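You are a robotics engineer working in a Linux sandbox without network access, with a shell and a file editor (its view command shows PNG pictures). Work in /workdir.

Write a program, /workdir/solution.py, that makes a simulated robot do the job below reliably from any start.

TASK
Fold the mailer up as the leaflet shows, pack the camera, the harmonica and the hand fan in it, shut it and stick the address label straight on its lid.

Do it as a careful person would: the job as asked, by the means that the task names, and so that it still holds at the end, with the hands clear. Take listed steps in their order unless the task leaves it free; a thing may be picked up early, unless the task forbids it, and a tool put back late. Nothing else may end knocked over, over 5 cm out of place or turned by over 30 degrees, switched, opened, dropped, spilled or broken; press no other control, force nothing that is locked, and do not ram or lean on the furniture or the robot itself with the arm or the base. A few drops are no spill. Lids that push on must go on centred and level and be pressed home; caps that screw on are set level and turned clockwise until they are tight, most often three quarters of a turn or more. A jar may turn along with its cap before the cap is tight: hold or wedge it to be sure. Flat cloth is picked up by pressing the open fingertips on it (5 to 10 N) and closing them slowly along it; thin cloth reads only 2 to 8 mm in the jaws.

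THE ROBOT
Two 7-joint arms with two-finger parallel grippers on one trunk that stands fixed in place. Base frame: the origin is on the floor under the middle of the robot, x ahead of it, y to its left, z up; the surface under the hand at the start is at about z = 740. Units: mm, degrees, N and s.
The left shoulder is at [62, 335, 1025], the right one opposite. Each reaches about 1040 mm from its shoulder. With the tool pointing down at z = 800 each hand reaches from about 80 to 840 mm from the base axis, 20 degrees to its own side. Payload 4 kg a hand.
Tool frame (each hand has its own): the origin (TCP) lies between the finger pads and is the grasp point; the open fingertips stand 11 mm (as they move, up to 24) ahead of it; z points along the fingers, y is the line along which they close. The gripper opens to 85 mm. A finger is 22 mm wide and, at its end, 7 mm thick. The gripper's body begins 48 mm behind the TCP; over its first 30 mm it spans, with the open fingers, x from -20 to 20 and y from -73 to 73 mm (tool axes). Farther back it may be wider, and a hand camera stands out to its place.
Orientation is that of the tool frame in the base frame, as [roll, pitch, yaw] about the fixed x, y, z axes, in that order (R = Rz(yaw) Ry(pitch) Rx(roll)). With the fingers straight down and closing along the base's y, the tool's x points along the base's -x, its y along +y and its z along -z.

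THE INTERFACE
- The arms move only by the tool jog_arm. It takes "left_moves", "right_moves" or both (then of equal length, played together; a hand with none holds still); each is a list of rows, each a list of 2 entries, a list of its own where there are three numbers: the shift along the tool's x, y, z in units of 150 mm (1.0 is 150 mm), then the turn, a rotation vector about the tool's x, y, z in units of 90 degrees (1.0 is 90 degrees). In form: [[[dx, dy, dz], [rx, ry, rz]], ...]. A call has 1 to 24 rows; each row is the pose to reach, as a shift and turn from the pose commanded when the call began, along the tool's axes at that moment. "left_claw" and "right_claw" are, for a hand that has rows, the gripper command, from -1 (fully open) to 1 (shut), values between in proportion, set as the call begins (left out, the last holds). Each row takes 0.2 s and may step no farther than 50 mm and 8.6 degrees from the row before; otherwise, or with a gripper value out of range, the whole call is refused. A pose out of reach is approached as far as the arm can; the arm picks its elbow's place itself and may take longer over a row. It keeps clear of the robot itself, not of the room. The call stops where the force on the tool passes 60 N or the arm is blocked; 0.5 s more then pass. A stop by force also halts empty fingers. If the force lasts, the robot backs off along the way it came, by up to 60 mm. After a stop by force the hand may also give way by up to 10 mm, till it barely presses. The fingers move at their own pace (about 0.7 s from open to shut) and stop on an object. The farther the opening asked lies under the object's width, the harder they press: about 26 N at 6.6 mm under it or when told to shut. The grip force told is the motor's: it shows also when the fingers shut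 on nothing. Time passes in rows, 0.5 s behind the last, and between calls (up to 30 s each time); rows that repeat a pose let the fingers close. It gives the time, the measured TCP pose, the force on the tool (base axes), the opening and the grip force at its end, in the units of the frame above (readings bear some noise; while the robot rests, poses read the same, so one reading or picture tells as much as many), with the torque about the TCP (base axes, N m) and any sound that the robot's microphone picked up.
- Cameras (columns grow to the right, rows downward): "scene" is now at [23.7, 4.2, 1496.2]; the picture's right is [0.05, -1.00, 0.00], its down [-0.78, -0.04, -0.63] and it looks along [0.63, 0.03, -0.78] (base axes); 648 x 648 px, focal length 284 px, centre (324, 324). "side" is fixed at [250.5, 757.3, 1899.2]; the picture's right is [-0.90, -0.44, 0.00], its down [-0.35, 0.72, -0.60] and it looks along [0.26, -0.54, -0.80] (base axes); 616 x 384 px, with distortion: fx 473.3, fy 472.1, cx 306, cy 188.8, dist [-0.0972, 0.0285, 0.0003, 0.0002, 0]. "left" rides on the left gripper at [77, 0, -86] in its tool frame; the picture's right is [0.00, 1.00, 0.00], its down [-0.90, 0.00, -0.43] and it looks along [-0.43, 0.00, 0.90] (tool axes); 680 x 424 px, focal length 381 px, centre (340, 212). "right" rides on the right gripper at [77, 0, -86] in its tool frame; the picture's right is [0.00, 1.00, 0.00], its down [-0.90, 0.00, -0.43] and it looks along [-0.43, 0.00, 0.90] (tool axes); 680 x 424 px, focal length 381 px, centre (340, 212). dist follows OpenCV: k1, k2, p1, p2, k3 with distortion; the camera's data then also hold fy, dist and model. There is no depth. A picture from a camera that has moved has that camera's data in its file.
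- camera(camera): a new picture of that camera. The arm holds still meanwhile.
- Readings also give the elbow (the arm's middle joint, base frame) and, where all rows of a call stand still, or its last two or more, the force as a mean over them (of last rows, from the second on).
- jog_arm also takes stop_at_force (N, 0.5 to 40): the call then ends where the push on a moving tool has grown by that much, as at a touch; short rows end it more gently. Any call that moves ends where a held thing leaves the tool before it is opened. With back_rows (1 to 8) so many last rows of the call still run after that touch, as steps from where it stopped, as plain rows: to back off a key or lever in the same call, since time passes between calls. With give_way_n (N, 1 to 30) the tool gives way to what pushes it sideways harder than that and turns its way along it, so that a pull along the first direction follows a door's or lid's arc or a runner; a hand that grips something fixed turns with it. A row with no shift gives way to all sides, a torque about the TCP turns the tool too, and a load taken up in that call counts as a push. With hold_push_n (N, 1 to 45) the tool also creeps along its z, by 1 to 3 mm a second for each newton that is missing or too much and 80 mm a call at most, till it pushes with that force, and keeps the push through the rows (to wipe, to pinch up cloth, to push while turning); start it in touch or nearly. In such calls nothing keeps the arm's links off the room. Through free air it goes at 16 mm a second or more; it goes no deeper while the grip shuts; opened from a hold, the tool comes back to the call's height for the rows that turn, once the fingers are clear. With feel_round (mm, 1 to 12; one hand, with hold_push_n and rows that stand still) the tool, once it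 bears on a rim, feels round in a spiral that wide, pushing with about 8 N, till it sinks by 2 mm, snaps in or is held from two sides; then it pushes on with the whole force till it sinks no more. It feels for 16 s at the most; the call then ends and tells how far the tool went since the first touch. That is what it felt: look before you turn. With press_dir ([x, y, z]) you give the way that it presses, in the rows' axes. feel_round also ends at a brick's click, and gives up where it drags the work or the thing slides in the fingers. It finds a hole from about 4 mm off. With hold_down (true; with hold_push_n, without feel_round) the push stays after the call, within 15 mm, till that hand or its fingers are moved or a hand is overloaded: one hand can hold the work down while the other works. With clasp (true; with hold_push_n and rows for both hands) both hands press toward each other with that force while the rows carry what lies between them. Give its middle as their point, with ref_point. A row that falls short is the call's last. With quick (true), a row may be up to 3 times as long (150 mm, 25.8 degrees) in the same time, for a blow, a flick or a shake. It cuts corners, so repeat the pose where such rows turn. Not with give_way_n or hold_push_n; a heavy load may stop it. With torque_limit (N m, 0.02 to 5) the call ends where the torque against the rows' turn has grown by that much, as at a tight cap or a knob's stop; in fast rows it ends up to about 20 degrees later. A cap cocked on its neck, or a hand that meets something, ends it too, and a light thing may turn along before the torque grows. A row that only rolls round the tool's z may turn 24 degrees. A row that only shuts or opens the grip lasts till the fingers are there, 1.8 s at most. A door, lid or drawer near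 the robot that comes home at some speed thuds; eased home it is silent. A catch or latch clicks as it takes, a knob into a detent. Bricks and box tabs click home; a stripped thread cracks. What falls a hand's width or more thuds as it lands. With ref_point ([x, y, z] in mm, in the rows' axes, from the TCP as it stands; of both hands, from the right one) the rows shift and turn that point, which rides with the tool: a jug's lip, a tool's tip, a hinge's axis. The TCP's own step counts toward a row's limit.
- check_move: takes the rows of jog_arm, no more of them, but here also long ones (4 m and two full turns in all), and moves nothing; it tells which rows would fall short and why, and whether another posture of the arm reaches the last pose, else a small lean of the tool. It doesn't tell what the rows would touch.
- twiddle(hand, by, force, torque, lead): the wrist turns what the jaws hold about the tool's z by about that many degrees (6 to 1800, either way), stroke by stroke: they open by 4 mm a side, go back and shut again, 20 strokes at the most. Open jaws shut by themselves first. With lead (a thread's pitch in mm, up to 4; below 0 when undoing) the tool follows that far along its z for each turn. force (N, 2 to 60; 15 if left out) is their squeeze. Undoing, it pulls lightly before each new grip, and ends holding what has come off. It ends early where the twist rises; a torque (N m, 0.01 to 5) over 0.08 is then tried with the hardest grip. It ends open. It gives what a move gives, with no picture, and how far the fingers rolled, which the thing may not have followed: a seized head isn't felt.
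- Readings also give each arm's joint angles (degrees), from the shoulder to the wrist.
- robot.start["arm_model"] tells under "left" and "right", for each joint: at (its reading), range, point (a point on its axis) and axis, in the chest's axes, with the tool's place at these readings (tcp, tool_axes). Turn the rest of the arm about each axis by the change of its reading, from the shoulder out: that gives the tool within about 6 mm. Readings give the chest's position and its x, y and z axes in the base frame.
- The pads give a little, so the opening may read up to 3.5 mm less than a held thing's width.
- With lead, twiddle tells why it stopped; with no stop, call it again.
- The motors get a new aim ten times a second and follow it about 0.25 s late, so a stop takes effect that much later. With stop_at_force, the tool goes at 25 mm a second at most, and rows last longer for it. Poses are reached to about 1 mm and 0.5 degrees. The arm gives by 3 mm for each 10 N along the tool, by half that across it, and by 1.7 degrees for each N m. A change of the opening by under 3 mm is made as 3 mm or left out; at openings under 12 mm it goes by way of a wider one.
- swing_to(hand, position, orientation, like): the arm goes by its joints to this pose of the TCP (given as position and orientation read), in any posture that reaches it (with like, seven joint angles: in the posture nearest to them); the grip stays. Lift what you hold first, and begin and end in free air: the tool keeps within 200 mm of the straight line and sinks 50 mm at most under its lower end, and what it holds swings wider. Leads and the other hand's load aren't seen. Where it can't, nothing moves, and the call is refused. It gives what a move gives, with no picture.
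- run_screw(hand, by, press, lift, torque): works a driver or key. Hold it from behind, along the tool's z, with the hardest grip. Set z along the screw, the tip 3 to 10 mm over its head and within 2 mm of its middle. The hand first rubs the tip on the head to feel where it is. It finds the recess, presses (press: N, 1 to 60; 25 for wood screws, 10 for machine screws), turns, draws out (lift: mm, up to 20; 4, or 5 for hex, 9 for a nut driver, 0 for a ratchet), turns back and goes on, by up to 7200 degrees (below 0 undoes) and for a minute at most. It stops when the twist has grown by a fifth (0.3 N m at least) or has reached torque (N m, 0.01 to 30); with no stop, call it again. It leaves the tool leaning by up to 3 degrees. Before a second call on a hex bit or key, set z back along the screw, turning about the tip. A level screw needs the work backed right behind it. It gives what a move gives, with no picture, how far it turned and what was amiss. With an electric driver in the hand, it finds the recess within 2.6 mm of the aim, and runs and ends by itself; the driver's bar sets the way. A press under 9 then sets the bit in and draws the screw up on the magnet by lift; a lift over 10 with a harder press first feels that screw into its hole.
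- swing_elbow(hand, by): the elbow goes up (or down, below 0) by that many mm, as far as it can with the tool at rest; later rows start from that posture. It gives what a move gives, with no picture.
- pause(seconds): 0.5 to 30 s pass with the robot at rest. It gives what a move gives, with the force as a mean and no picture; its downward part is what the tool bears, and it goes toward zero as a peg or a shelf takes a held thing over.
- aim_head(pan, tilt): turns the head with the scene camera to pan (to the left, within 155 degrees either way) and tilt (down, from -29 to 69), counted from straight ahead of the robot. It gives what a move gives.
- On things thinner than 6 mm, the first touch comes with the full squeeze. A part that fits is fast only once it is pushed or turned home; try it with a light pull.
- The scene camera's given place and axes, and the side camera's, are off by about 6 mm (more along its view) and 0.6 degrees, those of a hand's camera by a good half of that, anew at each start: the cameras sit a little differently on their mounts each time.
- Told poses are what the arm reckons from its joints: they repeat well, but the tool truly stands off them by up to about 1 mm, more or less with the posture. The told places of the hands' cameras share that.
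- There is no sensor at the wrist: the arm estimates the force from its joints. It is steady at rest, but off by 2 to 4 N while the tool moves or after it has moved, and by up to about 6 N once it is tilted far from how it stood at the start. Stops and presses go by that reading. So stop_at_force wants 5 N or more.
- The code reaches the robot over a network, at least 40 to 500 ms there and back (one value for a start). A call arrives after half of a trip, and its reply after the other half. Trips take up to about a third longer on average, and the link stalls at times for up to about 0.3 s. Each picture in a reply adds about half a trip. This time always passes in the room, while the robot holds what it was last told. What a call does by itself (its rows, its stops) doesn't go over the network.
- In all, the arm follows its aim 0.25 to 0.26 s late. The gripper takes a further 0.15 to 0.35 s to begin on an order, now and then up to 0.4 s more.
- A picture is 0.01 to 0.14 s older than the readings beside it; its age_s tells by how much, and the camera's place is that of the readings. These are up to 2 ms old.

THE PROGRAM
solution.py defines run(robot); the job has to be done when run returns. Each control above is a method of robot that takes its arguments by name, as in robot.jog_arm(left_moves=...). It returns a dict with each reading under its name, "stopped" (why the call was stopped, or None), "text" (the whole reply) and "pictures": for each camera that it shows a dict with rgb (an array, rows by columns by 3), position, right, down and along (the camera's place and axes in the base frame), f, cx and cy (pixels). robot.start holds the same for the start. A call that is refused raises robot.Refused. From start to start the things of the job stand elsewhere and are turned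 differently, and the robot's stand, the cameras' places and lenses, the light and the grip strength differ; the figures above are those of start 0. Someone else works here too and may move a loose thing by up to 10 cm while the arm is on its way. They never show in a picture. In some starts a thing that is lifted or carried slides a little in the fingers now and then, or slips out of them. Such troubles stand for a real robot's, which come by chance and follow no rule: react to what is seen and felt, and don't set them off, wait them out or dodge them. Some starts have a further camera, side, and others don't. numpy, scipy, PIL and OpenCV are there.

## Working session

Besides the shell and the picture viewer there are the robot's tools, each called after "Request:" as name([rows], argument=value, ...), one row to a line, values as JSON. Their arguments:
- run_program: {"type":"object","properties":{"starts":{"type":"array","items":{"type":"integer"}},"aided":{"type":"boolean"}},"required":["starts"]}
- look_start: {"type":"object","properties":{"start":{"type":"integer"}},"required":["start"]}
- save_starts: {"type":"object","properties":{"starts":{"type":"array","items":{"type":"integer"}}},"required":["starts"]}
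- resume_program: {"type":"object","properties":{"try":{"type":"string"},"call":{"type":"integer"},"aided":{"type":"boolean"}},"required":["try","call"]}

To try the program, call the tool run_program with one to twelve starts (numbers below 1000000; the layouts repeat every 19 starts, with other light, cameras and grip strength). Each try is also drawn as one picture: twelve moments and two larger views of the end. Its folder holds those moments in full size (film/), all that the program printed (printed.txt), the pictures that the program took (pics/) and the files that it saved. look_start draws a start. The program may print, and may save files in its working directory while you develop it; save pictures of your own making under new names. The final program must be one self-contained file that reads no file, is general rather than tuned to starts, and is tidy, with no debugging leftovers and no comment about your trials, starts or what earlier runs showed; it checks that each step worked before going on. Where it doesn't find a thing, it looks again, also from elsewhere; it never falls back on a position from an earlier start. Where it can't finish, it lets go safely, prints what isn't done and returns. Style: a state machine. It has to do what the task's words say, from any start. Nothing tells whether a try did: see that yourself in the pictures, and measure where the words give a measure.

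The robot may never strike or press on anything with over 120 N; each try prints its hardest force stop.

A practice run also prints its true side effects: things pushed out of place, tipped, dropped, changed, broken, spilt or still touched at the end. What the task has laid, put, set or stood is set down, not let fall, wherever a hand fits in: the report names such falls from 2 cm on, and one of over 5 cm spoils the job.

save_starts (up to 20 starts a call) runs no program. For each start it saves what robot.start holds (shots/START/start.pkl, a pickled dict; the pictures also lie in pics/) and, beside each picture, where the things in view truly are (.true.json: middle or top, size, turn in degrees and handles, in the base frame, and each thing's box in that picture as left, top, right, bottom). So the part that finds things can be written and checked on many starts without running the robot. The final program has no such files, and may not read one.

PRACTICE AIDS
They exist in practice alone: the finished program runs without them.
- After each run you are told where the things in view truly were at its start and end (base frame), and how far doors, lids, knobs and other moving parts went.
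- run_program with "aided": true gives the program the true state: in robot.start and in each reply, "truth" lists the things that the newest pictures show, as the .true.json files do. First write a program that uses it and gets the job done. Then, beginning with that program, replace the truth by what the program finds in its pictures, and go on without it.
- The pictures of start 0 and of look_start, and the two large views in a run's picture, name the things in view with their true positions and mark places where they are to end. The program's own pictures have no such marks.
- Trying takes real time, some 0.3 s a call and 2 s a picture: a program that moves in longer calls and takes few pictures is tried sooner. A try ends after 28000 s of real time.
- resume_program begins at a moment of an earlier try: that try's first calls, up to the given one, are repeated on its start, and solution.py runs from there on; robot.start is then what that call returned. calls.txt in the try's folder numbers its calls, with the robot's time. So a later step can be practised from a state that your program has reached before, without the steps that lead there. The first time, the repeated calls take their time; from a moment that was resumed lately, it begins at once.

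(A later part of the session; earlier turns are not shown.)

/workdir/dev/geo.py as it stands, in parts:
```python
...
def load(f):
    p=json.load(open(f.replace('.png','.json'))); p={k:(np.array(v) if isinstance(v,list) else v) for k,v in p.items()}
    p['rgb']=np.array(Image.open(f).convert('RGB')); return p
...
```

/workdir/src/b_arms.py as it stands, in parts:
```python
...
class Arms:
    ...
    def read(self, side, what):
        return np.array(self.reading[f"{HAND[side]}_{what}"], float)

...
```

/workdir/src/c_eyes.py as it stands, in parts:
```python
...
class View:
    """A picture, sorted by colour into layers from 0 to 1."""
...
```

```bash
cd /workdir; cat dev/t_slip.py; grep -al "TROUBLE.*left the tool" runs/*/out.txt | tr '\n' ' '; echo; python3 - <<'EOF'
import glob,json,re,numpy as np
for f in sorted(glob.glob('/workdir/runs/*/out.txt')):
    txt=open(f,errors='ignore').read(); d=f[:-8]
    for m in re.finditer(r'TROUBLE #(\d+) (.*left the tool.*|.*slipped.*)',txt):
        n=int(m[1]); state=[l for l in txt[:m.start()].split('\n') if l and l[0]!=' '][-1]
        L=[e for e in map(json.loads,open(d+'/log.jsonl')) if e['control']!='look' and n-5<e['n']<=n]
        print(d.split('/')[-1],state,m[2][:22])
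        for e in L:
            T={t['name']:t for t in e.get('truth',[])}; nm=next((k for k in ('camera','harmonica','hand fan') if k in state),None)
            print('    ',e['n'],e['control'][:3],e.get('t'),np.round(e.get('right_position',[0])).tolist(),e.get('right_grip_width'),T.get(nm,{}).get('centre'),e['heard'])
EOF
```

```text
import sys,json,glob,re,numpy as np
n=0
for d in sorted(glob.glob('/workdir/runs/*')):
    try: L=[json.loads(l) for l in open(d+'/log.jsonl')]
    except Exception: continue
    L=[e for e in L if 'left_position' in e and 'right_position' in e]
    for h in ('left','right'):
        g=None
        for i,e in enumerate(L):
            T={t['name']:t for t in e.get('truth',[])}; p=np.array(e[h+'_position']); w=e[h+'_grip_width']
            if g is None:
                for name,wd in (('camera',54),('harmonica',28),('harmonica',19),('hand fan',20),('address label',.4)):
                    if name in T and abs(w-wd)<(3 if wd>1 else .3) and e[h+'_gripper_force']>8 and np.linalg.norm(np.array(T[name]['centre'])-p)<(40 if wd>1 else 70) and abs(L[i-1][h+'_grip_width']-w)>5:
                        g=dict(name=name,t=e['t'],p=p,w=w,i=i,rel=[])
            if g:
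                from scipy.spatial.transform import Rotation as R
                Rm=R.from_euler('xyz',e[h+'_orientation'],degrees=True).as_matrix()
                if e['stopped'] and 'left the tool' in e['stopped'] and h in e['stopped']:
                    print(d.split('/')[-1],g['name'],'SLIP after %.1f s, last ok %.1f s, moved'%(e['t']-g['t'],L[i-1]['t']-g['t']),(p-g['p']).round(),e['stopped'][:18]); g=None; n+=1
                elif abs(w-g['w'])>4:
                    r=np.array(g['rel'])
                    if len(r)>1 and g['name']!='address label' and np.abs(r-r[0]).max()>3: print(d.split('/')[-1],g['name'],'slid',(r-r[0]).round().astype(int).tolist())
                    g=None; n+=1
                elif g['name'] in T: g['rel'].append(np.r_[(np.array(T[g['name']]['centre'])-p)@Rm,T[g['name']].get('tilt',0)])
print(n,'holds')
runs/071_start2/out.txt runs/075_start4/out.txt runs/083_start1/out.txt runs/085_start15/out.txt runs/085_start9/out.txt runs/086_start7/out.txt runs/099_start40/out.txt 
071_start2 pack the harmonica #247 t527 stopped in row 7 (righ
     250 jog 536.5 [704.0, -291.0, 799.0] 64.0 [704.0, -291.0, 749.0] []
     251 jog 538.8 [704.0, -290.0, 767.0] 64.0 [704.0, -291.0, 749.0] []
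     252 jog 540.6 [704.0, -290.0, 768.0] 28.1 [704.0, -291.0, 749.0] []
     253 jog 541.9 [704.0, -290.0, 817.0] 28.1 [704.0, -291.0, 799.0] []
     254 jog 544.0 [620.0, -275.0, 836.0] 0.0 [657.0, -281.0, 749.0] []
075_start4 make room #12 t35 stopped in row 5 (righ
     14 cam None [0] None None []
     15 jog 40.7 [506.0, -378.0, 798.0] 64.4 None []
     16 jog 42.6 [506.0, -378.0, 766.0] 64.4 None []
     17 jog 44.1 [506.0, -378.0, 766.0] 28.0 None []
     18 jog 45.5 [521.0, -444.0, 802.0] 0.0 None []
083_start1 pack the camera #231 t525 stopped in row 2 (righ
     235 jog 537.3 [469.0, -456.0, 803.0] 85.3 [464.0, -458.0, 750.0] []
     236 cam None [0] None [464.0, -458.0, 750.0] []
     237 jog 540.4 [468.0, -456.0, 763.0] 85.3 [464.0, -458.0, 750.0] []
     238 jog 542.5 [469.0, -456.0, 763.0] 54.1 [463.0, -457.0, 750.0] []
     239 jog 544.1 [468.0, -456.0, 813.0] 42.1 [463.0, -457.0, 750.0] []
085_start15 peel the label #353 t730 stopped in row 13 (lef
     356 jog 740.6 [438.0, -224.0, 1058.0] 0.0 None []
     357 jog 743.6 [438.0, -224.0, 1058.0] 0.0 None []
     358 jog 745.2 [438.0, -224.0, 1058.0] 0.0 None []
     359 jog 749.0 [438.0, -224.0, 1058.0] 0.0 None []
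     360 jog 752.1 [439.0, -224.0, 1058.0] 0.0 None []
085_start9 pack the harmonica #264 t491 stopped in row 2 (righ
     267 jog 496.3 [358.0, -391.0, 807.0] 66.5 [358.0, -389.0, 749.0] []
     268 cam None [0] None [358.0, -389.0, 749.0] []
     269 jog 498.7 [358.0, -391.0, 768.0] 66.5 [358.0, -389.0, 749.0] []
     270 jog 500.2 [358.0, -391.0, 768.0] 28.1 [357.0, -391.0, 749.0] []
     271 jog 501.4 [358.0, -391.0, 818.0] 0.0 [353.0, -407.0, 749.0] []
086_start7 pack the harmonica #255 t478 stopped in row 5 (righ
     260 jog 489.0 [424.0, -308.0, 767.0] 66.4 [423.0, -309.0, 749.0] []
     261 jog 490.4 [424.0, -308.0, 767.0] 28.1 [423.0, -309.0, 749.0] []
     262 jog 491.5 [424.0, -308.0, 817.0] 28.1 [423.0, -309.0, 800.0] []
     263 jog 495.7 [422.0, -242.0, 873.0] 28.1 [423.0, -241.0, 855.0] []
     264 jog 497.1 [444.0, -33.0, 872.0] 0.0 [442.0, -111.0, 749.0] ['heard: thud']
099_start40 pack the hand fan #265 t507 stopped in row 6 (righ
     277 cam None [0] None [618.0, -321.0, 748.0] []
     278 jog 528.7 [619.0, -321.0, 767.0] 57.9 [618.0, -321.0, 748.0] []
     279 jog 530.3 [619.0, -321.0, 767.0] 20.0 [619.0, -321.0, 748.0] []
     280 jog 531.3 [619.0, -321.0, 817.0] 20.0 [618.0, -321.0, 799.0] []
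     281 jog 533.0 [451.0, -257.0, 862.0] 0.0 [519.0, -291.0, 748.0] []
```

```bash
cd /workdir; for r in 099_start38 099_start43 099_start45; do n=$(grep -a "^fold the right wing" runs/$r/out.txt | sed 's/.*#\([0-9]*\).*/\1/'); ls runs/$r/pics/$(printf %03d $n)_right.png; done > v/l.txt; python3 - <<'EOF'
import json
MOCK=1
for f in ('a_base','b_arms','c_eyes'): exec(open(f'/workdir/src/{f}.py').read())
from PIL import Image
rows=[]
for f in open('/workdir/v/l.txt').read().split():
    rgb=np.array(Image.open(f).convert('RGB')); j=json.load(open(f[:-4]+'.json'))
    v=View('right',{**j,'rgb':rgb})
    rows.append(np.hstack([rgb,np.dstack([np.uint8(v.card*255)]*3)]))
Image.fromarray(np.vstack(rows)).save('/workdir/v/a.png')
EOF
```

```text
ls: cannot access 'runs/099_start38/pics/285_right.png': No such file or directory
```

View /workdir/v/a.png

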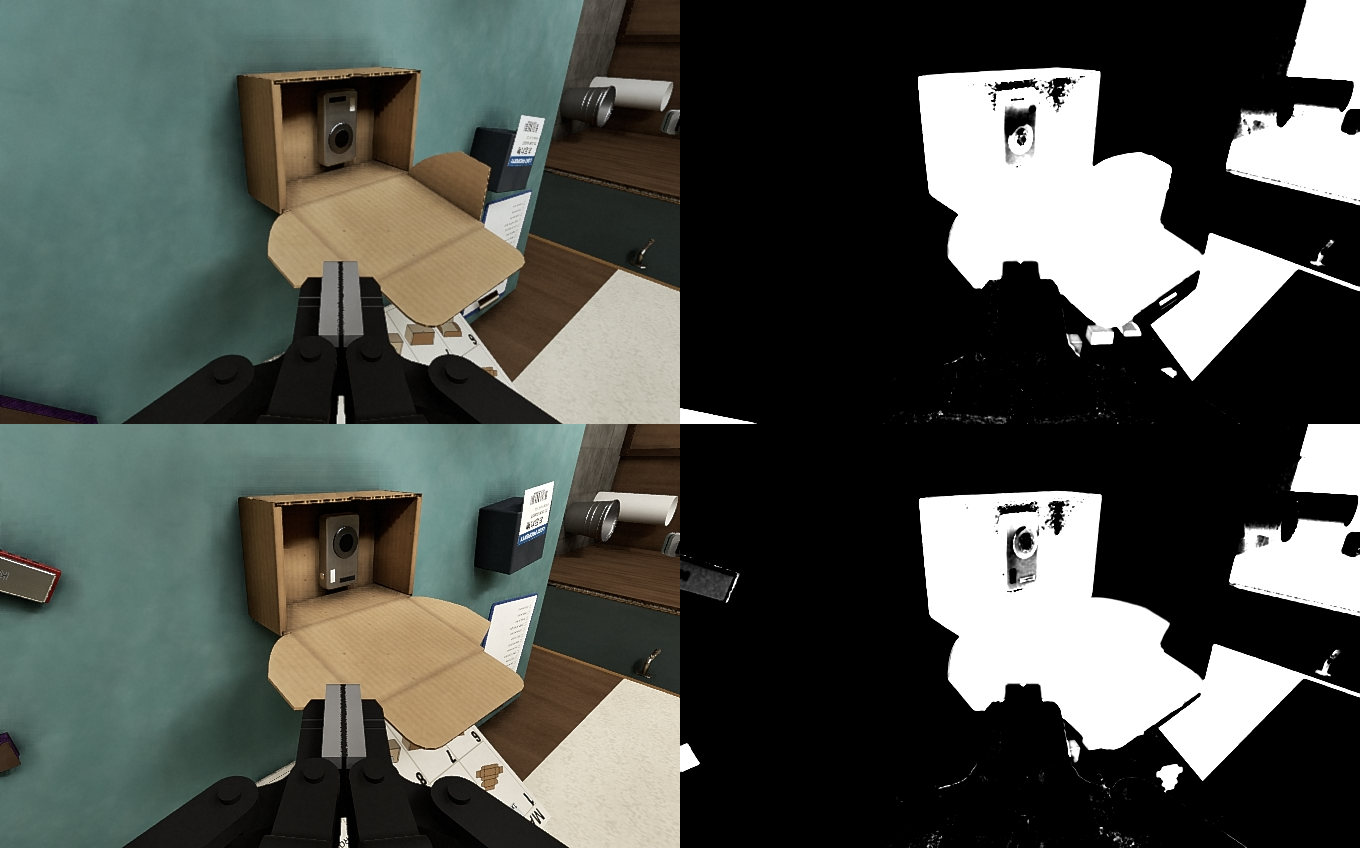

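```bash
cd /workdir; ls; wc -l src/*; cat src/a_base.py src/b_arms.py
```

```text
dev
pics
runs
shots
solution.py
src
start0
tools_dump.py
v
  245 src/a_base.py
  145 src/b_arms.py
  272 src/c_eyes.py
  219 src/d_poses.py
  735 src/e_job.py
 1616 total
"""Folds a mailer, packs three things in it, shuts it and labels it. Units are mm, degrees, N and s."""
import math
import re
from collections import Counter
from contextlib import suppress

import cv2
import numpy as np
from scipy.spatial.transform import Rotation

TABLE = 740.0
LEFT, RIGHT = 1, -1
HAND = {LEFT: "left", RIGHT: "right"}
DOWN = np.diag([-1.0, 1.0, -1.0])
UP = np.array([0.0, 0.0, 1.0])
UPPER_ARM, WRIST_TO_TCP = 420.0, 309.5


class Trouble(Exception):
    """A step did not work out."""


class OutOfReach(Trouble):
    """An arm stayed short of its pose."""


# ---------------------------------------------------------------------------------------------------- geometry

def sin(degrees):
    return math.sin(math.radians(degrees))


def cos(degrees):
    return math.cos(math.radians(degrees))


def azimuth(vector):
    return math.degrees(math.atan2(vector[1], vector[0]))


def wrap(degrees, period=360.0):
    return (degrees + period / 2) % period - period / 2


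def turn(vector):
    """Rotation matrix of a rotation vector."""
    return cv2.Rodrigues(np.radians(np.array(vector, float)))[0]


def spin_between(axes, other):
    return Rotation.from_matrix(axes.T @ other).as_rotvec(degrees=True)


def attitude(yaw, lean=0.0, toward=0.0):
    """Fingers down and turned by yaw, then the wrist leant toward an azimuth."""
    return turn([-lean * sin(toward), lean * cos(toward), 0]) @ turn([0, 0, yaw]) @ DOWN


def split_attitude(axes, side):
    """Yaw, within the range of that arm's wrist, and the lean as a rotation vector."""
    back = -axes[:, 2]
    across = math.hypot(back[0], back[1])
    tilt = np.array([-back[1], back[0], 0]) * math.degrees(math.atan2(across, back[2])) / max(across, 1e-9)
    yaw = azimuth((turn(-tilt) @ axes @ DOWN)[:, 0])
    return side * ((side * yaw + 45) % 360 - 45), tilt


def tip_reach(opening):
    """How far the fingertips stand ahead of the TCP."""
    return math.sqrt(57.5 ** 2 - (opening / 2 - 5.7) ** 2) - 33


def backed(pose, distance):
    """A tool pose drawn back along its fingers."""
    return pose[0] - distance * pose[1][:, 2], pose[1]


def raised(pose, height):
    return pose[0] + height * UP, pose[1]


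def cuboid(length, width, low, high):
    return np.array([(a * length / 2, b * width / 2, z) for a in (-1, 1) for b in (-1, 1) for z in (low, high)])


TIP = (0.0, 0.0, tip_reach(0))
# Where a hand's camera sits and the way it looks, in the tool's frame.
LENS, SIGHT = np.array([77.0, 0.0, -86.0]), np.array([-0.43, 0.0, 0.9])


def apart(thing, other, period=360):
    """How far two places lie apart, with a degree counting as a millimetre."""
    return math.hypot(thing["x"] - other["x"], thing["y"] - other["y"], wrap(thing["yaw"] - other["yaw"], period))


class Frame:
    """Axes on the table: u ahead, v to the left (to the right when mirrored), z up."""

    def __init__(self, x, y, yaw, side=LEFT):
        self.origin = np.array([x, y, TABLE])
        self.yaw = yaw
        self.side = side
        self.axes = turn([0, 0, yaw])

    @classmethod
    def of(cls, thing, side=LEFT):
        return cls(thing["x"], thing["y"], thing["yaw"], side)

    def mirrored(self, side):
        return Frame(self.origin[0], self.origin[1], self.yaw, side)

    def way(self, vectors):
        return (np.asarray(vectors, float) * [1, self.side, 1]) @ self.axes.T

    def place(self, points):
        return self.origin + self.way(points)

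    def local(self, points):
        return (np.asarray(points) - self.origin) @ self.axes * [1, self.side, 1]

    def pose(self, point, yaw=0.0, lean=0.0, toward=0.0, ref=TIP):
        """The tool pose that puts the tool's point ref on the given point."""
        axes = self.axes @ attitude(self.side * yaw, lean, self.side * toward)
        return self.place(point) - axes @ [ref[0], self.side * ref[1], ref[2]], axes

    def pinch(self, tip, to_wrist, to_camera):
        """The tool pose with the shut fingertips at a point, given the ways to the wrist and to the camera."""
        z, x = -self.way(to_wrist), self.way(to_camera)
        return self.place(tip) - TIP[2] * z, np.column_stack([x, np.cross(z, x), z])

    def touch(self, spot, yaw, lean=0.0, toward=0.0, gap=0.0):
        """The tool pose in which the shut fingertips touch a face, given as a point and its normal."""
        point, normal = spot
        across = np.abs(normal @ attitude(yaw, lean, toward))[:2] @ [11.0, 7.3]
        return self.pose(point + normal * (across + gap), yaw, lean, toward)

    def swung(self, pose, point, vector):
        """A tool pose turned about a point, by a rotation vector in these axes."""
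        spin, pivot = turn(self.side * self.way(vector)), self.place(point)
        return pivot + spin @ (pose[0] - pivot), spin @ pose[1]


ROOM = Frame(0, 0, 0)


def carried(pose, place, goal):
    """A tool pose that goes along as a thing moves from one place to another."""
    place, goal = Frame.of(place), Frame.of(goal)
    return goal.place(place.local(pose[0])), goal.axes @ place.axes.T @ pose[1]


# ---------------------------------------------------------------------------------------------------- the things
# The mailer's frame lies in the middle of its base, with u toward the lid. Paired panels are given for the left side.

CARD = 3.0
# Each panel's parent, the sheet axis (0 is u, 1 is v) that crosses its crease, and the crease's place on that axis.
CREASES = {
    "front": ("base", 0, -64.0), "back": ("base", 0, 64.0), "lid": ("back", 0, 133.0), "flap": ("lid", 0, 257.3),
    "front_ear": ("front", 1, 100.0), "back_ear": ("back", 1, 100.0), "wing": ("lid", 1, 92.4),
    "outer": ("base", 1, 103.2), "top": ("outer", 1, 172.3), "inner": ("top", 1, 179.2),
}
OUTLINES = {
    "base": [(-64, 103.2), (64, 103.2)],
    "front": [(-132, 100), (-64, 100)],
    "back": [(64, 100), (133, 100)],
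    "lid": [(133, 92.4), (257.3, 92.4)],
    "flap": [(257.3, 87.5), (300, 87.5), (310, 84.8), (317.3, 77.5), (320, 67.5)],
    "front_ear": [(-67, 100), (-131, 100), (-128.5, 136), (-115, 160.3), (-67, 160.3)],
    "back_ear": [(67, 100), (131, 100), (128.5, 136), (115, 160.3), (67, 160.3)],
    "wing": [(135, 92.4), (137, 101), (142, 113), (149, 122.5), (160, 133.5), (188.5, 152.4), (230, 152.4), (251, 92.4)],
    "outer": [(-66, 103.2), (66, 103.2), (66, 172.3), (-66, 172.3)],
    "top": [(-60, 172.3), (60, 172.3), (60, 179.2), (-60, 179.2)],
    "inner": [(-60, 179.2), (60, 179.2), (60, 246), (-60, 246)],
}
PAIRED = [panel for panel, crease in CREASES.items() if crease[1] == 1]
# A crease's angle is kept under its panel's name, or under (name, side) where the panel is paired.
FOLDS = [panel for panel in CREASES if panel not in PAIRED] + [(panel, side) for panel in PAIRED for side in HAND]

# The ways that each item can lie. It stands out against the table from its foot up (the camera's sides mirror the
# table), and its taper is the share by which it widens from its middle to its end.
ITEMS = {
    "camera": [{"length": 90, "width": 53, "foot": 14, "height": 15, "taper": 0.0}],
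    "harmonica": [{"length": 100, "width": 28, "foot": 0, "height": 19, "taper": 0.0},
                  {"length": 100, "width": 19, "foot": 0, "height": 28, "taper": 0.0}],
    "hand fan": [{"length": 160, "width": 20, "foot": 0, "height": 17, "taper": 0.33},
                 {"length": 160, "width": 20, "foot": 0, "height": 17, "taper": -0.33}],
}
LABEL = (90, 100)
FEEDER_TOP = 75.0
LID_TOP = 72.0


def folded(panel, points, angles):
    """Where points of the flat sheet get to when the creases are bent by these angles."""
    points = np.array(points, float)
    while panel != "base":
        parent, axis, place = CREASES[panel]
        bend = angles.get(panel, 0.0) * np.sign(place)
        pivot = np.eye(3)[axis] * place + UP * CARD / 2
        points = (points - pivot) @ turn([bend, 0, 0] if axis else [0, -bend, 0]).T + pivot
        panel = parent
    return points


def outside(panel, u, v, **angles):
    """A point on a panel's outer face, and the normal there."""
    point, behind = folded(panel, [(u, v, 0.0), (u, v, 1.0)], angles)
    return point, point - behind


def mailer_shape(mailer):
    """The corners of each panel, in the base frame."""
    parts = []
    for panel, outline in OUTLINES.items():
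        across = (1,) if panel in PAIRED else (1, -1)
        corners = [(u, sign * v, z) for u, v in outline for sign in across for z in (0, CARD)]
        for side in HAND if panel in PAIRED else [LEFT]:
            angles = {name: mailer[(name, side) if name in PAIRED else name] for name in CREASES}
            parts.append(Frame.of(mailer, side).place(folded(panel, corners, angles)))
    return parts


def block_shape(length, width, low, high):
    return lambda thing: [Frame.of(thing).place(cuboid(length, width, low, high))]


def item_shape(item):
    corners = cuboid(item["length"], item["width"], item["foot"], item["height"])
    corners[:, 1] *= 1 + item["taper"] * np.sign(corners[:, 0])
    return [Frame.of(item).place(corners)]


def label_shape(label):
    """The label on the lid; of one that is still held, the far part that lies flat."""
    return [Frame.of(label).place(cuboid(label["flat"], LABEL[1], LID_TOP, LID_TOP) + [(LABEL[0] - label["flat"]) / 2, 0, 0])]


def finger_shape(hand, opening):
    """Roughly, the two fingers of a tool pose."""
    tip, inner = tip_reach(opening), opening / 2
    slices = ((tip + 3, 14, inner - 2, inner + 11), (tip - 36, 16, inner - 4, inner + 26), (-50, 23, 0, 78))
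    return [hand[0] + np.array([(a * x, b * y, z) for z, x, *ys in pair for y in ys for a in (-1, 1)]) @ hand[1].T
            for b in (-1, 1) for pair in (slices[:2], slices[1:])]


# ---------------------------------------------------------------------------------------------------- moving

EASY_JOINTS = [-60.0, 40.0, -85.0, 88.0, 30.0, 85.0, 135.0]


def aside(side, lean=0):
    """Where a hand is clear of the table and of the head's view; the more it leans, the farther ahead."""
    return ROOM.mirrored(side).pose((440 + 5.5 * lean, 470, 300 + lean), 25, lean, 180)


class Arms:
    """Moves the two hands, named by their side, through poses (position, axes) in the base frame."""

    def __init__(self, robot):
        self.robot = robot
        self.reading = robot.start
        self.aim = {side: self.pose(side) for side in HAND}
        self.clicks = 0

    def read(self, side, what):
        return np.array(self.reading[f"{HAND[side]}_{what}"], float)

    def pose(self, side):
        axes = Rotation.from_euler("xyz", self.read(side, "orientation"), degrees=True).as_matrix()
        return self.read(side, "position"), axes

    def force(self, side):
        return self.read(side, "contact_force")

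    def opening(self, side):
        return float(self.read(side, "grip_width"))

    def call(self, control, **arguments):
        try:
            reply = getattr(self.robot, control)(**arguments)
        except self.robot.Refused as refusal:
            self.aim = {side: self.pose(side) for side in HAND}
            raise Trouble(f"{control} was refused: {refusal}") from refusal
        self.reading = {**self.reading, **reply}
        self.clicks += " ".join(re.findall(r"heard:.*", reply["text"])).count("click")
        return reply

    def steps(self, side, way, step, swing):
        poses = []
        start, axes = self.aim[side]
        for goal, goal_axes in way:
            spin = spin_between(axes, goal_axes)
            count = max(1, math.ceil(max(np.linalg.norm(goal - start) / step, np.linalg.norm(spin) / swing) - 1e-6))
            poses += [(start + (goal - start) * i / count, axes @ turn(spin * i / count)) for i in range(1, count + 1)]
            start, axes = goal, goal_axes
        return poses

    def rows(self, side, poses):
        start, axes = self.aim[side]
        return [[((p - start) @ axes / 150).tolist(), (spin_between(axes, r) / 90).tolist()] for p, r in poses]

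    def move(self, ways, grips=None, step=45.0, swing=8.4, carrying=False, **options):
        """Plays each hand's poses, together, and tells whether a touch that was asked for ended them early."""
        grips = dict(grips or {})
        ways = {side: ways.get(side) or [self.aim[side]] for side in {*ways, *grips}}
        setbacks = 0
        while ways:
            if setbacks > 3:
                raise OutOfReach("a hand could not reach its pose")
            paths = {side: self.steps(side, way, step, swing) for side, way in ways.items()}
            length = min(24, max(map(len, paths.values())))
            order = {HAND[side] + "_moves": self.rows(side, (path + path[-1:] * length)[:length])
                     for side, path in paths.items()}
            order.update({HAND[side] + "_claw": max(-1.0, 1 - width / 42.5) for side, width in grips.items()})
            grips = {}
            stopped = self.call("jog_arm", **order, **options)["stopped"]
            if stopped:
                ways = {side: [aim] for side, aim in self.aim.items()}
                self.aim = {side: self.pose(side) for side in HAND}
                if "left the tool" in stopped and not carrying:
                    row = int(re.search(r"row (\d+)", stopped + " row 1").group(1))
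                    ways.update({side: path[row - 1:] or path[-1:] for side, path in paths.items()})
                    setbacks += 1
                    continue
                if "stop_at_force" in options and "left the tool" not in stopped:
                    return True
                raise Trouble(stopped)
            self.aim.update({side: path[:length][-1] for side, path in paths.items()})
            short = [side for side in paths if self.fell_short(side)]
            self.aim.update({side: self.pose(side) for side in short})
            setbacks += bool(short)
            ways = {side: path[length:] or path[-1:] for side, path in paths.items() if path[length:] or side in short}
        return False

    def fell_short(self, side):
        (position, axes), (aim, aim_axes) = self.pose(side), self.aim[side]
        load = np.linalg.norm(self.force(side))
        twist = np.linalg.norm(spin_between(axes, aim_axes))
        return np.linalg.norm(position - aim) > 5 + 0.8 * load or twist > 3 + 0.15 * load

    def go(self, side, *poses, grip=None, **options):
        return self.move({side: list(poses)}, {} if grip is None else {side: grip}, **options)

    def grip(self, side, width):
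        self.go(side, grip=width)
        return self.opening(side)

    def back_off(self, side, distance, **options):
        self.go(side, backed(self.aim[side], distance), **options)

    def shift(self, side, vector, **options):
        self.go(side, (self.aim[side][0] + vector, self.aim[side][1]), **options)

    def lift(self, side, height, **options):
        self.shift(side, height * UP, **options)

    def route(self, side, goal, height):
        """Up to a height over the table, across while turning, and down to the goal."""
        start, axes = self.aim[side]
        a, b = (np.array([p[0], p[1], max(p[2], TABLE + height)]) for p in (start, goal[0]))
        (yaw_a, tilt_a), (yaw_b, tilt_b) = split_attitude(axes, side), split_attitude(goal[1], side)
        spin = math.hypot(yaw_b - yaw_a, np.linalg.norm(tilt_b - tilt_a))
        count = max(1, math.ceil(max(np.linalg.norm(b - a) / 44, spin / 8)))
        way = [(a + (b - a) * k, turn(tilt_a + (tilt_b - tilt_a) * k) @ attitude(yaw_a + (yaw_b - yaw_a) * k))
               for k in np.linspace(0, 1, count + 1)]
        return way + [goal]

    def travel(self, goals, height, grips=None, **options):
        self.move({side: self.route(side, goal, height) for side, goal in goals.items()}, grips, **options)

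    def unwind(self, side):
        """Takes a hand aside and swings its arm, where it can, into the posture that leaves the wrist the most room."""
        with suppress(OutOfReach):
            self.travel({side: aside(side)}, 300)
        for position, axes in (aside(side, lean) for lean in (0, 30, 55)):
            angles = Rotation.from_matrix(axes).as_euler("xyz", degrees=True).tolist()
            with suppress(Trouble):
                self.call("swing_to", hand=HAND[side], position=position.tolist(), orientation=angles, like=EASY_JOINTS)
                break
        self.aim[side] = self.pose(side)
        self.travel({side: aside(side)}, 300)

    def wound_up(self, side):
        """Whether an arm whose hand points down and ahead has its shoulder or wrist turned the long way round."""
        return min(self.read(side, "joint angles")[[1, 5, 6]]) < 0

    def wait(self, seconds):
        self.call("pause", seconds=seconds)
```

```bash
cd /workdir; cat src/c_eyes.py
```

```text
# ---------------------------------------------------------------------------------------------------- seeing

CAMERAS = ("scene", "left", "right")
# The map of the table that pictures are laid on: the size of a cell, the first cell's place, and cells along x and y.
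CELL, MAP_CORNER, MAP_SIZE = 4.0, np.array([100.0, -760.0]), (250, 380)


def ramp(values, low, high):
    return np.clip((values - low) / (high - low), 0, 1).astype(np.float32)


def sample(layer, pixels):
    """A layer's values at an array of pixels; nothing (NaN) outside of it."""
    pixels = pixels.astype(np.float32)
    return cv2.remap(layer, pixels[..., 0], pixels[..., 1], cv2.INTER_LINEAR, borderValue=math.nan)


def cover(shape, parts):
    """The mask that convex parts cover, each given by its corners in pixels."""
    mask = np.zeros(shape, np.float32)
    for corners in parts:
        cv2.fillConvexPoly(mask, cv2.convexHull(np.rint(np.clip(corners, -9e3, 9e3) * 16).astype(np.int32)), 1, shift=4)
    return mask


def map_cells(points):
    """The places of points on the map, as column and row."""
    return ((points[..., :2] - MAP_CORNER) / CELL)[..., ::-1]


def map_points(height):
    rows, columns = np.indices(MAP_SIZE)
    return np.dstack([MAP_CORNER[0] + CELL * rows, MAP_CORNER[1] + CELL * columns, np.full(MAP_SIZE, TABLE + height)])


def best_match(evidence, shape, yaws, rim):
    """The score and place of a shape that covers the most evidence on the map, with the least of it round about."""
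    best = (-math.inf, None)
    half = int((np.linalg.norm(np.vstack(shape({"x": 0, "y": 0, "yaw": 0}))[:, :2], axis=1).max() + rim) / CELL) + 2
    padded = cv2.copyMakeBorder(np.nan_to_num(evidence), *[half] * 4, cv2.BORDER_CONSTANT, value=0)
    for yaw in yaws:
        inner = cover((2 * half + 1,) * 2, [part[:, 1::-1] / CELL + half for part in shape({"x": 0, "y": 0, "yaw": yaw})])
        ring = cv2.dilate(inner, cv2.getStructuringElement(cv2.MORPH_ELLIPSE, (2 * int(rim / CELL) + 1,) * 2)) - inner
        scores = cv2.matchTemplate(padded, inner / inner.sum() - ring / ring.sum(), cv2.TM_CCORR) / 2
        _, score, _, (column, row) = cv2.minMaxLoc(scores)
        if score > best[0]:
            best = score, {"x": MAP_CORNER[0] + CELL * row, "y": MAP_CORNER[1] + CELL * column, "yaw": float(yaw)}
    return best


class View:
    """A picture, sorted by colour into layers from 0 to 1."""

    def __init__(self, camera, picture):
        self.camera = camera
        self.position = np.array(picture["position"], float)
        self.axes = np.column_stack([picture[name] for name in ("right", "down", "along")])
        self.focal, self.centre = picture["f"], np.array([picture["cx"], picture["cy"]]) - 0.5
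        rgb = cv2.GaussianBlur(np.asarray(picture["rgb"], np.float32), (0, 0), 0.7) + 4
        green, blue = np.log(rgb[..., 1] / rgb[..., 0]), np.log(rgb[..., 2] / rgb[..., 1])
        teal = (green > 0.14) & (np.abs(blue) < 0.22)
        tint = (np.median(green[teal]), np.median(blue[teal])) if teal.mean() > 0.02 else (0.27, -0.06)
        green, blue = green - tint[0], blue - tint[1]
        self.size, self.brightness = green.shape, rgb[..., 1]
        self.table = ramp(green, -0.27, -0.03) * ramp(blue, 0.35, 0.2)
        self.card = ramp(green, -0.28, -0.38) * ramp(blue, -0.08, -0.18)
        self.white = ramp(green, -0.08, -0.2) * ramp(blue, -0.2, -0.08) * ramp(rgb.min(axis=2), 70, 130)
        self.other = 1 - self.table
        # For each kind of thing, a layer that falls across its rim and one that confirms it just within.
        self.rims = {"card": (ramp(green, 0, -0.44), self.card),
                     "item": (self.other, self.other),
                     "label": (self.white, self.white),
                     "label on card": (1 - self.card, 1 - self.card)}

    def over_table(self):
        """The pixels that have the table top for their background."""
        lit = np.uint8((self.table > 0.9) & (self.brightness > 0.6 * np.median(self.brightness[self.table > 0.9])))
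        return cover(self.size, [np.argwhere(cv2.erode(lit, np.ones((9, 9))))[:, ::-1]])

    def hide(self, mask):
        """Keeps the masked pixels from being taken for an item."""
        self.other[mask > 0] = math.nan

    def project(self, points, mounts):
        error = np.array([mounts[self.camera, k] for k in range(6)])
        seen = ((points - self.position) @ self.axes - error[:3]) @ turn(error[3:])
        return self.centre + self.focal * seen[..., :2] / np.maximum(seen[..., 2:], 1.0)

    def rim_points(self, parts):
        """Points along the outline of convex parts in pixels: weights on the parts' corners, and outward normals."""
        pixels, weights, normals, start = np.vstack(parts), [], [], 0
        for corners in parts:
            hull = start + cv2.convexHull(corners.astype(np.float32), returnPoints=False)[:, 0]
            start += len(corners)
            for a, b in zip(hull, np.roll(hull, -1)):
                along = pixels[b] - pixels[a]
                count = min(60, int(np.linalg.norm(along) / 4))
                for share in (np.arange(count) + 0.5) / max(count, 1):
                    weights.append(np.zeros(len(pixels)))
                    weights[-1][[a, b]] = 1 - share, share
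                    normals.append(np.array([along[1], -along[0]]) / np.linalg.norm(along))
        weights, normals = np.reshape(weights, (-1, len(pixels))), np.reshape(normals, (-1, 2))
        if not len(weights):
            return weights, normals
        beyond = (weights @ pixels)[:, None] + normals[:, None] * [[2.0], [4.5]]
        free = sample(cover(self.size, parts), beyond).max(axis=1) < 0.5
        return weights[free], normals[free]

    def rim_gaps(self, kind, points, normals, reach):
        """How many pixels outside of each point a rim of that kind is seen; NaN where there is none."""
        offsets = np.arange(-int(reach) - 4, int(reach) + 5.0)
        falling, within = (sample(layer, points[:, None] + normals[:, None] * offsets[:, None]) for layer in self.rims[kind])
        falling, within = (np.lib.stride_tricks.sliding_window_view(p, 9, axis=1) for p in (falling, within))
        high, low = falling[..., 1:3].mean(axis=2), falling[..., 6:8].mean(axis=2)
        usable = (high - low > 0.55) & (low < 0.25) & (within[..., :3].max(axis=2) > 0.6)
        merit = np.where(usable, falling[..., 3] - falling[..., 5] - 0.4 * np.abs(offsets[4:-4]) / reach, -9)
        pick = np.arange(len(points)), merit.argmax(axis=1)
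        shares = np.clip((falling[pick][:, 2:7] - low[pick][:, None]) / np.maximum(high - low, 0.1)[pick][:, None], 0, 1)
        return np.where(usable[pick], offsets[4:-4][pick[1]] + shares.sum(axis=1) - 2.5, math.nan)


class Eyes:
    """Takes pictures and fits shapes to them. A thing is a dict of the values that its shape depends on."""

    def __init__(self, arms):
        self.arms = arms
        self.mounts = {(camera, k): 0.0 for camera in CAMERAS for k in range(6)}

    def view(self, camera):
        view = View(camera, self.arms.call("camera", camera=camera)["pictures"][camera])
        for side in HAND:
            if HAND[side] == camera:
                view.hide(self.silhouette(view, finger_shape(self.arms.pose(side), self.arms.opening(side))))
        return view

    def silhouette(self, view, parts):
        return cover(view.size, [view.project(part, self.mounts) for part in parts])

    def on_map(self, view, layer, height):
        return sample(layer, view.project(map_points(height), self.mounts))

    def fit(self, views, kind, shape, thing, spreads, reaches=(14, 9, 6, 4, 3, 3)):
        """Adjusts the values named in spreads till the shape's outline lies on the rims in the views.

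        Gives the thing and the share of its outline that was found. The cameras' mounts may be among the values."""
        values, names = {**self.mounts, **thing}, list(spreads)
        first = np.array([values[name] for name in names], float)
        prior = np.diag([spreads[name] ** -2.0 for name in names])
        now, found = first.copy(), 0.0
        for reach in reaches:
            values.update(zip(names, now))
            parts = shape(values)
            trials = [{**values, name: values[name] + 0.05} for name in names]
            moved = [np.vstack(parts if name in self.mounts else shape(trial)) for name, trial in zip(names, trials)]
            matrix, vector, hits = prior.copy(), prior @ (first - now), [0.0]
            for view in views:
                projected = [view.project(part, values) for part in parts]
                weights, normals = view.rim_points(projected)
                if not len(weights):
                    continue
                pixels = np.vstack(projected)
                scale = view.focal / np.linalg.norm(np.vstack(parts).mean(axis=0) - view.position)
                gaps = view.rim_gaps(kind, weights @ pixels, normals, reach * scale + 1)
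                seen, noise = np.isfinite(gaps), math.hypot(0.5, scale)
                slopes = np.array([(weights @ (view.project(corners, trial) - pixels) * normals).sum(axis=1) / 0.05
                                   for corners, trial in zip(moved, trials)])[:, seen]
                trust = 1 / (1 + (gaps[seen] / (noise * reach / 3)) ** 2) / noise ** 2
                matrix += slopes * trust @ slopes.T
                vector += slopes * trust @ gaps[seen]
                hits += list(np.abs(gaps) < 2 * noise)
            now += np.linalg.solve(matrix, vector)
            found = float(np.mean(hits))
        values.update(zip(names, now))
        self.mounts = {name: values[name] for name in self.mounts}
        return {name: values[name] for name in thing}, found

    def find_blank(self, view):
        """The flat mailer, or None."""
        flat = dict.fromkeys(FOLDS, 0.0)
        evidence = self.on_map(view, 2 * view.card - 1, 0)
        score, place = best_match(evidence, lambda thing: mailer_shape({**flat, **thing}), range(-180, 180, 4), 24)
        if score < 0.5:
            return None
        return self.fit([view], "card", mailer_shape, {**flat, **place}, {"x": 10, "y": 10, "yaw": 4})[0]

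    def bare_table(self, view, parts):
        """The cells of the map where the table is bare, or would be without these parts."""
        table = np.nan_to_num(self.on_map(view, view.table, 0)) > 0.5
        top = cover(MAP_SIZE, [np.argwhere(cv2.erode(np.uint8(table), np.ones((5, 5))))[:, ::-1]]) > 0
        hidden = self.on_map(view, cv2.dilate(self.silhouette(view, parts), np.ones((7, 7))), 0) > 0
        return table | hidden & top

    def find_label(self, view):
        """The label on its feeder, or None. All of it is white but for its print and a band along its far edge."""
        white = np.nan_to_num(self.on_map(view, view.white, FEEDER_TOP))
        evidence = 2 * cv2.morphologyEx(white, cv2.MORPH_CLOSE, np.ones((7, 7))) - 1
        plain = cuboid(LABEL[0] - 20, LABEL[1], 0, 0) - [10, 0, 0]
        score, place = best_match(evidence, lambda thing: [Frame.of(thing).place(plain)], range(-75, 76, 3), 20)
        if score < 0.7:
            return None
        shape = block_shape(*LABEL, FEEDER_TOP, FEEDER_TOP)
        return self.fit([view], "label", shape, place, {"x": 8, "y": 8, "yaw": 4}, (8, 6, 4, 3, 3))[0]

    def likeness(self, view, item):
        """Up to 1: how well the item covers something that has bare table at its sides and beyond its ends."""
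        length, width = item["length"], item["width"]
        sizes = ((length + 10, width + 14), (length + 32, width / 2), (length, width + 36))
        blocks = [item_shape(item)] + [block_shape(*size, 0, item["height"])(item) for size in sizes]
        body, margin, ends, sides = (self.silhouette(view, block) > 0 for block in blocks)
        parts = [np.nan_to_num(view.other[mask], nan=0.2) for mask in (body, ends & ~margin, sides & ~margin)]
        return float(np.dot([part.sum() / max(1, len(part)) for part in parts], [1, -1, -1]))

    def match_item(self, view, name, rough):
        """The likeness and the place of the item that fits best at a rough place and is in full view."""
        matches = [(0.0, None)]
        for size in ITEMS[name]:
            item = self.fit([view], "item", item_shape, {**rough, **size}, {"x": 8, "y": 8, "yaw": 6}, (10, 6, 4, 3, 3))[0]
            corners = view.project(item_shape({**item, "length": item["length"] + 32})[0], self.mounts)
            if corners.min() >= 0 and np.all(corners < view.size[::-1]):
                matches.append((self.likeness(view, item), item))
        return max(matches, key=lambda match: match[0])

    def find_item(self, view, name, expected=None):
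        """An item lying on the table, or None. Less evidence will do at the place where it is expected."""
        if expected:
            likeness, item = self.match_item(view, name, expected)
            if likeness > 0.6 and apart(item, expected, 180) < 15:
                return item
        length, width, foot, height, _ = ITEMS[name][0].values()
        evidence = np.nan_to_num(self.on_map(view, 2 * view.other - 1, (foot + height) / 2))
        matches = [(0.76, None)]
        for _ in range(4):
            score, rough = best_match(evidence, block_shape(length + 6, width + 6, 0, 0), range(-90, 90, 6), 14)
            if score < 0.35:
                break
            matches.append(self.match_item(view, name, rough))
            evidence *= 1 - cover(MAP_SIZE, [map_cells(block_shape(length + 20, width + 20, 0, 0)(rough)[0])])
        return max(matches, key=lambda match: match[0])[1]

    def calibrate(self, views, mailer):
        """Finds how the cameras sit on their mounts, from views of the flat mailer, and gives its true place."""
        spreads = {name: 4.0 if name[1] < 3 else 0.4 for name in self.mounts}
        spreads.update({name: 1.7 * spread for name, spread in spreads.items() if name[0] == "scene"})
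        spreads.update(x=30, y=30, yaw=5)
        return self.fit(views, "card", mailer_shape, mailer, spreads, (30, 24, 18, 12, 8, 5, 4, 3, 3))

    def follow(self, views, mailer, worked):
        """The mailer's place and angles now. The creases that were worked are searched over their whole range."""
        evidence = [(view.card - view.table) * view.over_table() for view in views]
        areas = [(np.linalg.norm(Frame.of(mailer).origin - view.position) / view.focal) ** 2 for view in views]

        def merit(trial):
            parts = mailer_shape(trial)
            seen = sum(area * (layer * self.silhouette(view, parts)).sum()
                       for view, layer, area in zip(views, evidence, areas))
            return seen / len(views) - 4 * sum(abs(trial[name] - mailer[name]) for name in worked)

        best = mailer
        for size in (16, 8, 4):
            for name in worked:
                angles = [best[name], *range(-60 if name in ("lid", "flap") else 0, 125, 8)]
                best = max(({**best, name: angle} for angle in angles), key=merit)
            for _ in range(8):
                steps = [("x", size), ("y", size), ("yaw", size / 2)]
                trials = [best] + [{**best, name: best[name] + sign * step} for name, step in steps for sign in (-1, 1)]
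                best = max(trials, key=merit)
                if best is trials[0]:
                    break
        spreads = {"x": 10, "y": 10, "yaw": 5, **{name: 3 if name in worked else 0.7 for name in FOLDS}}
        return self.fit(views, "card", mailer_shape, best, spreads)
```

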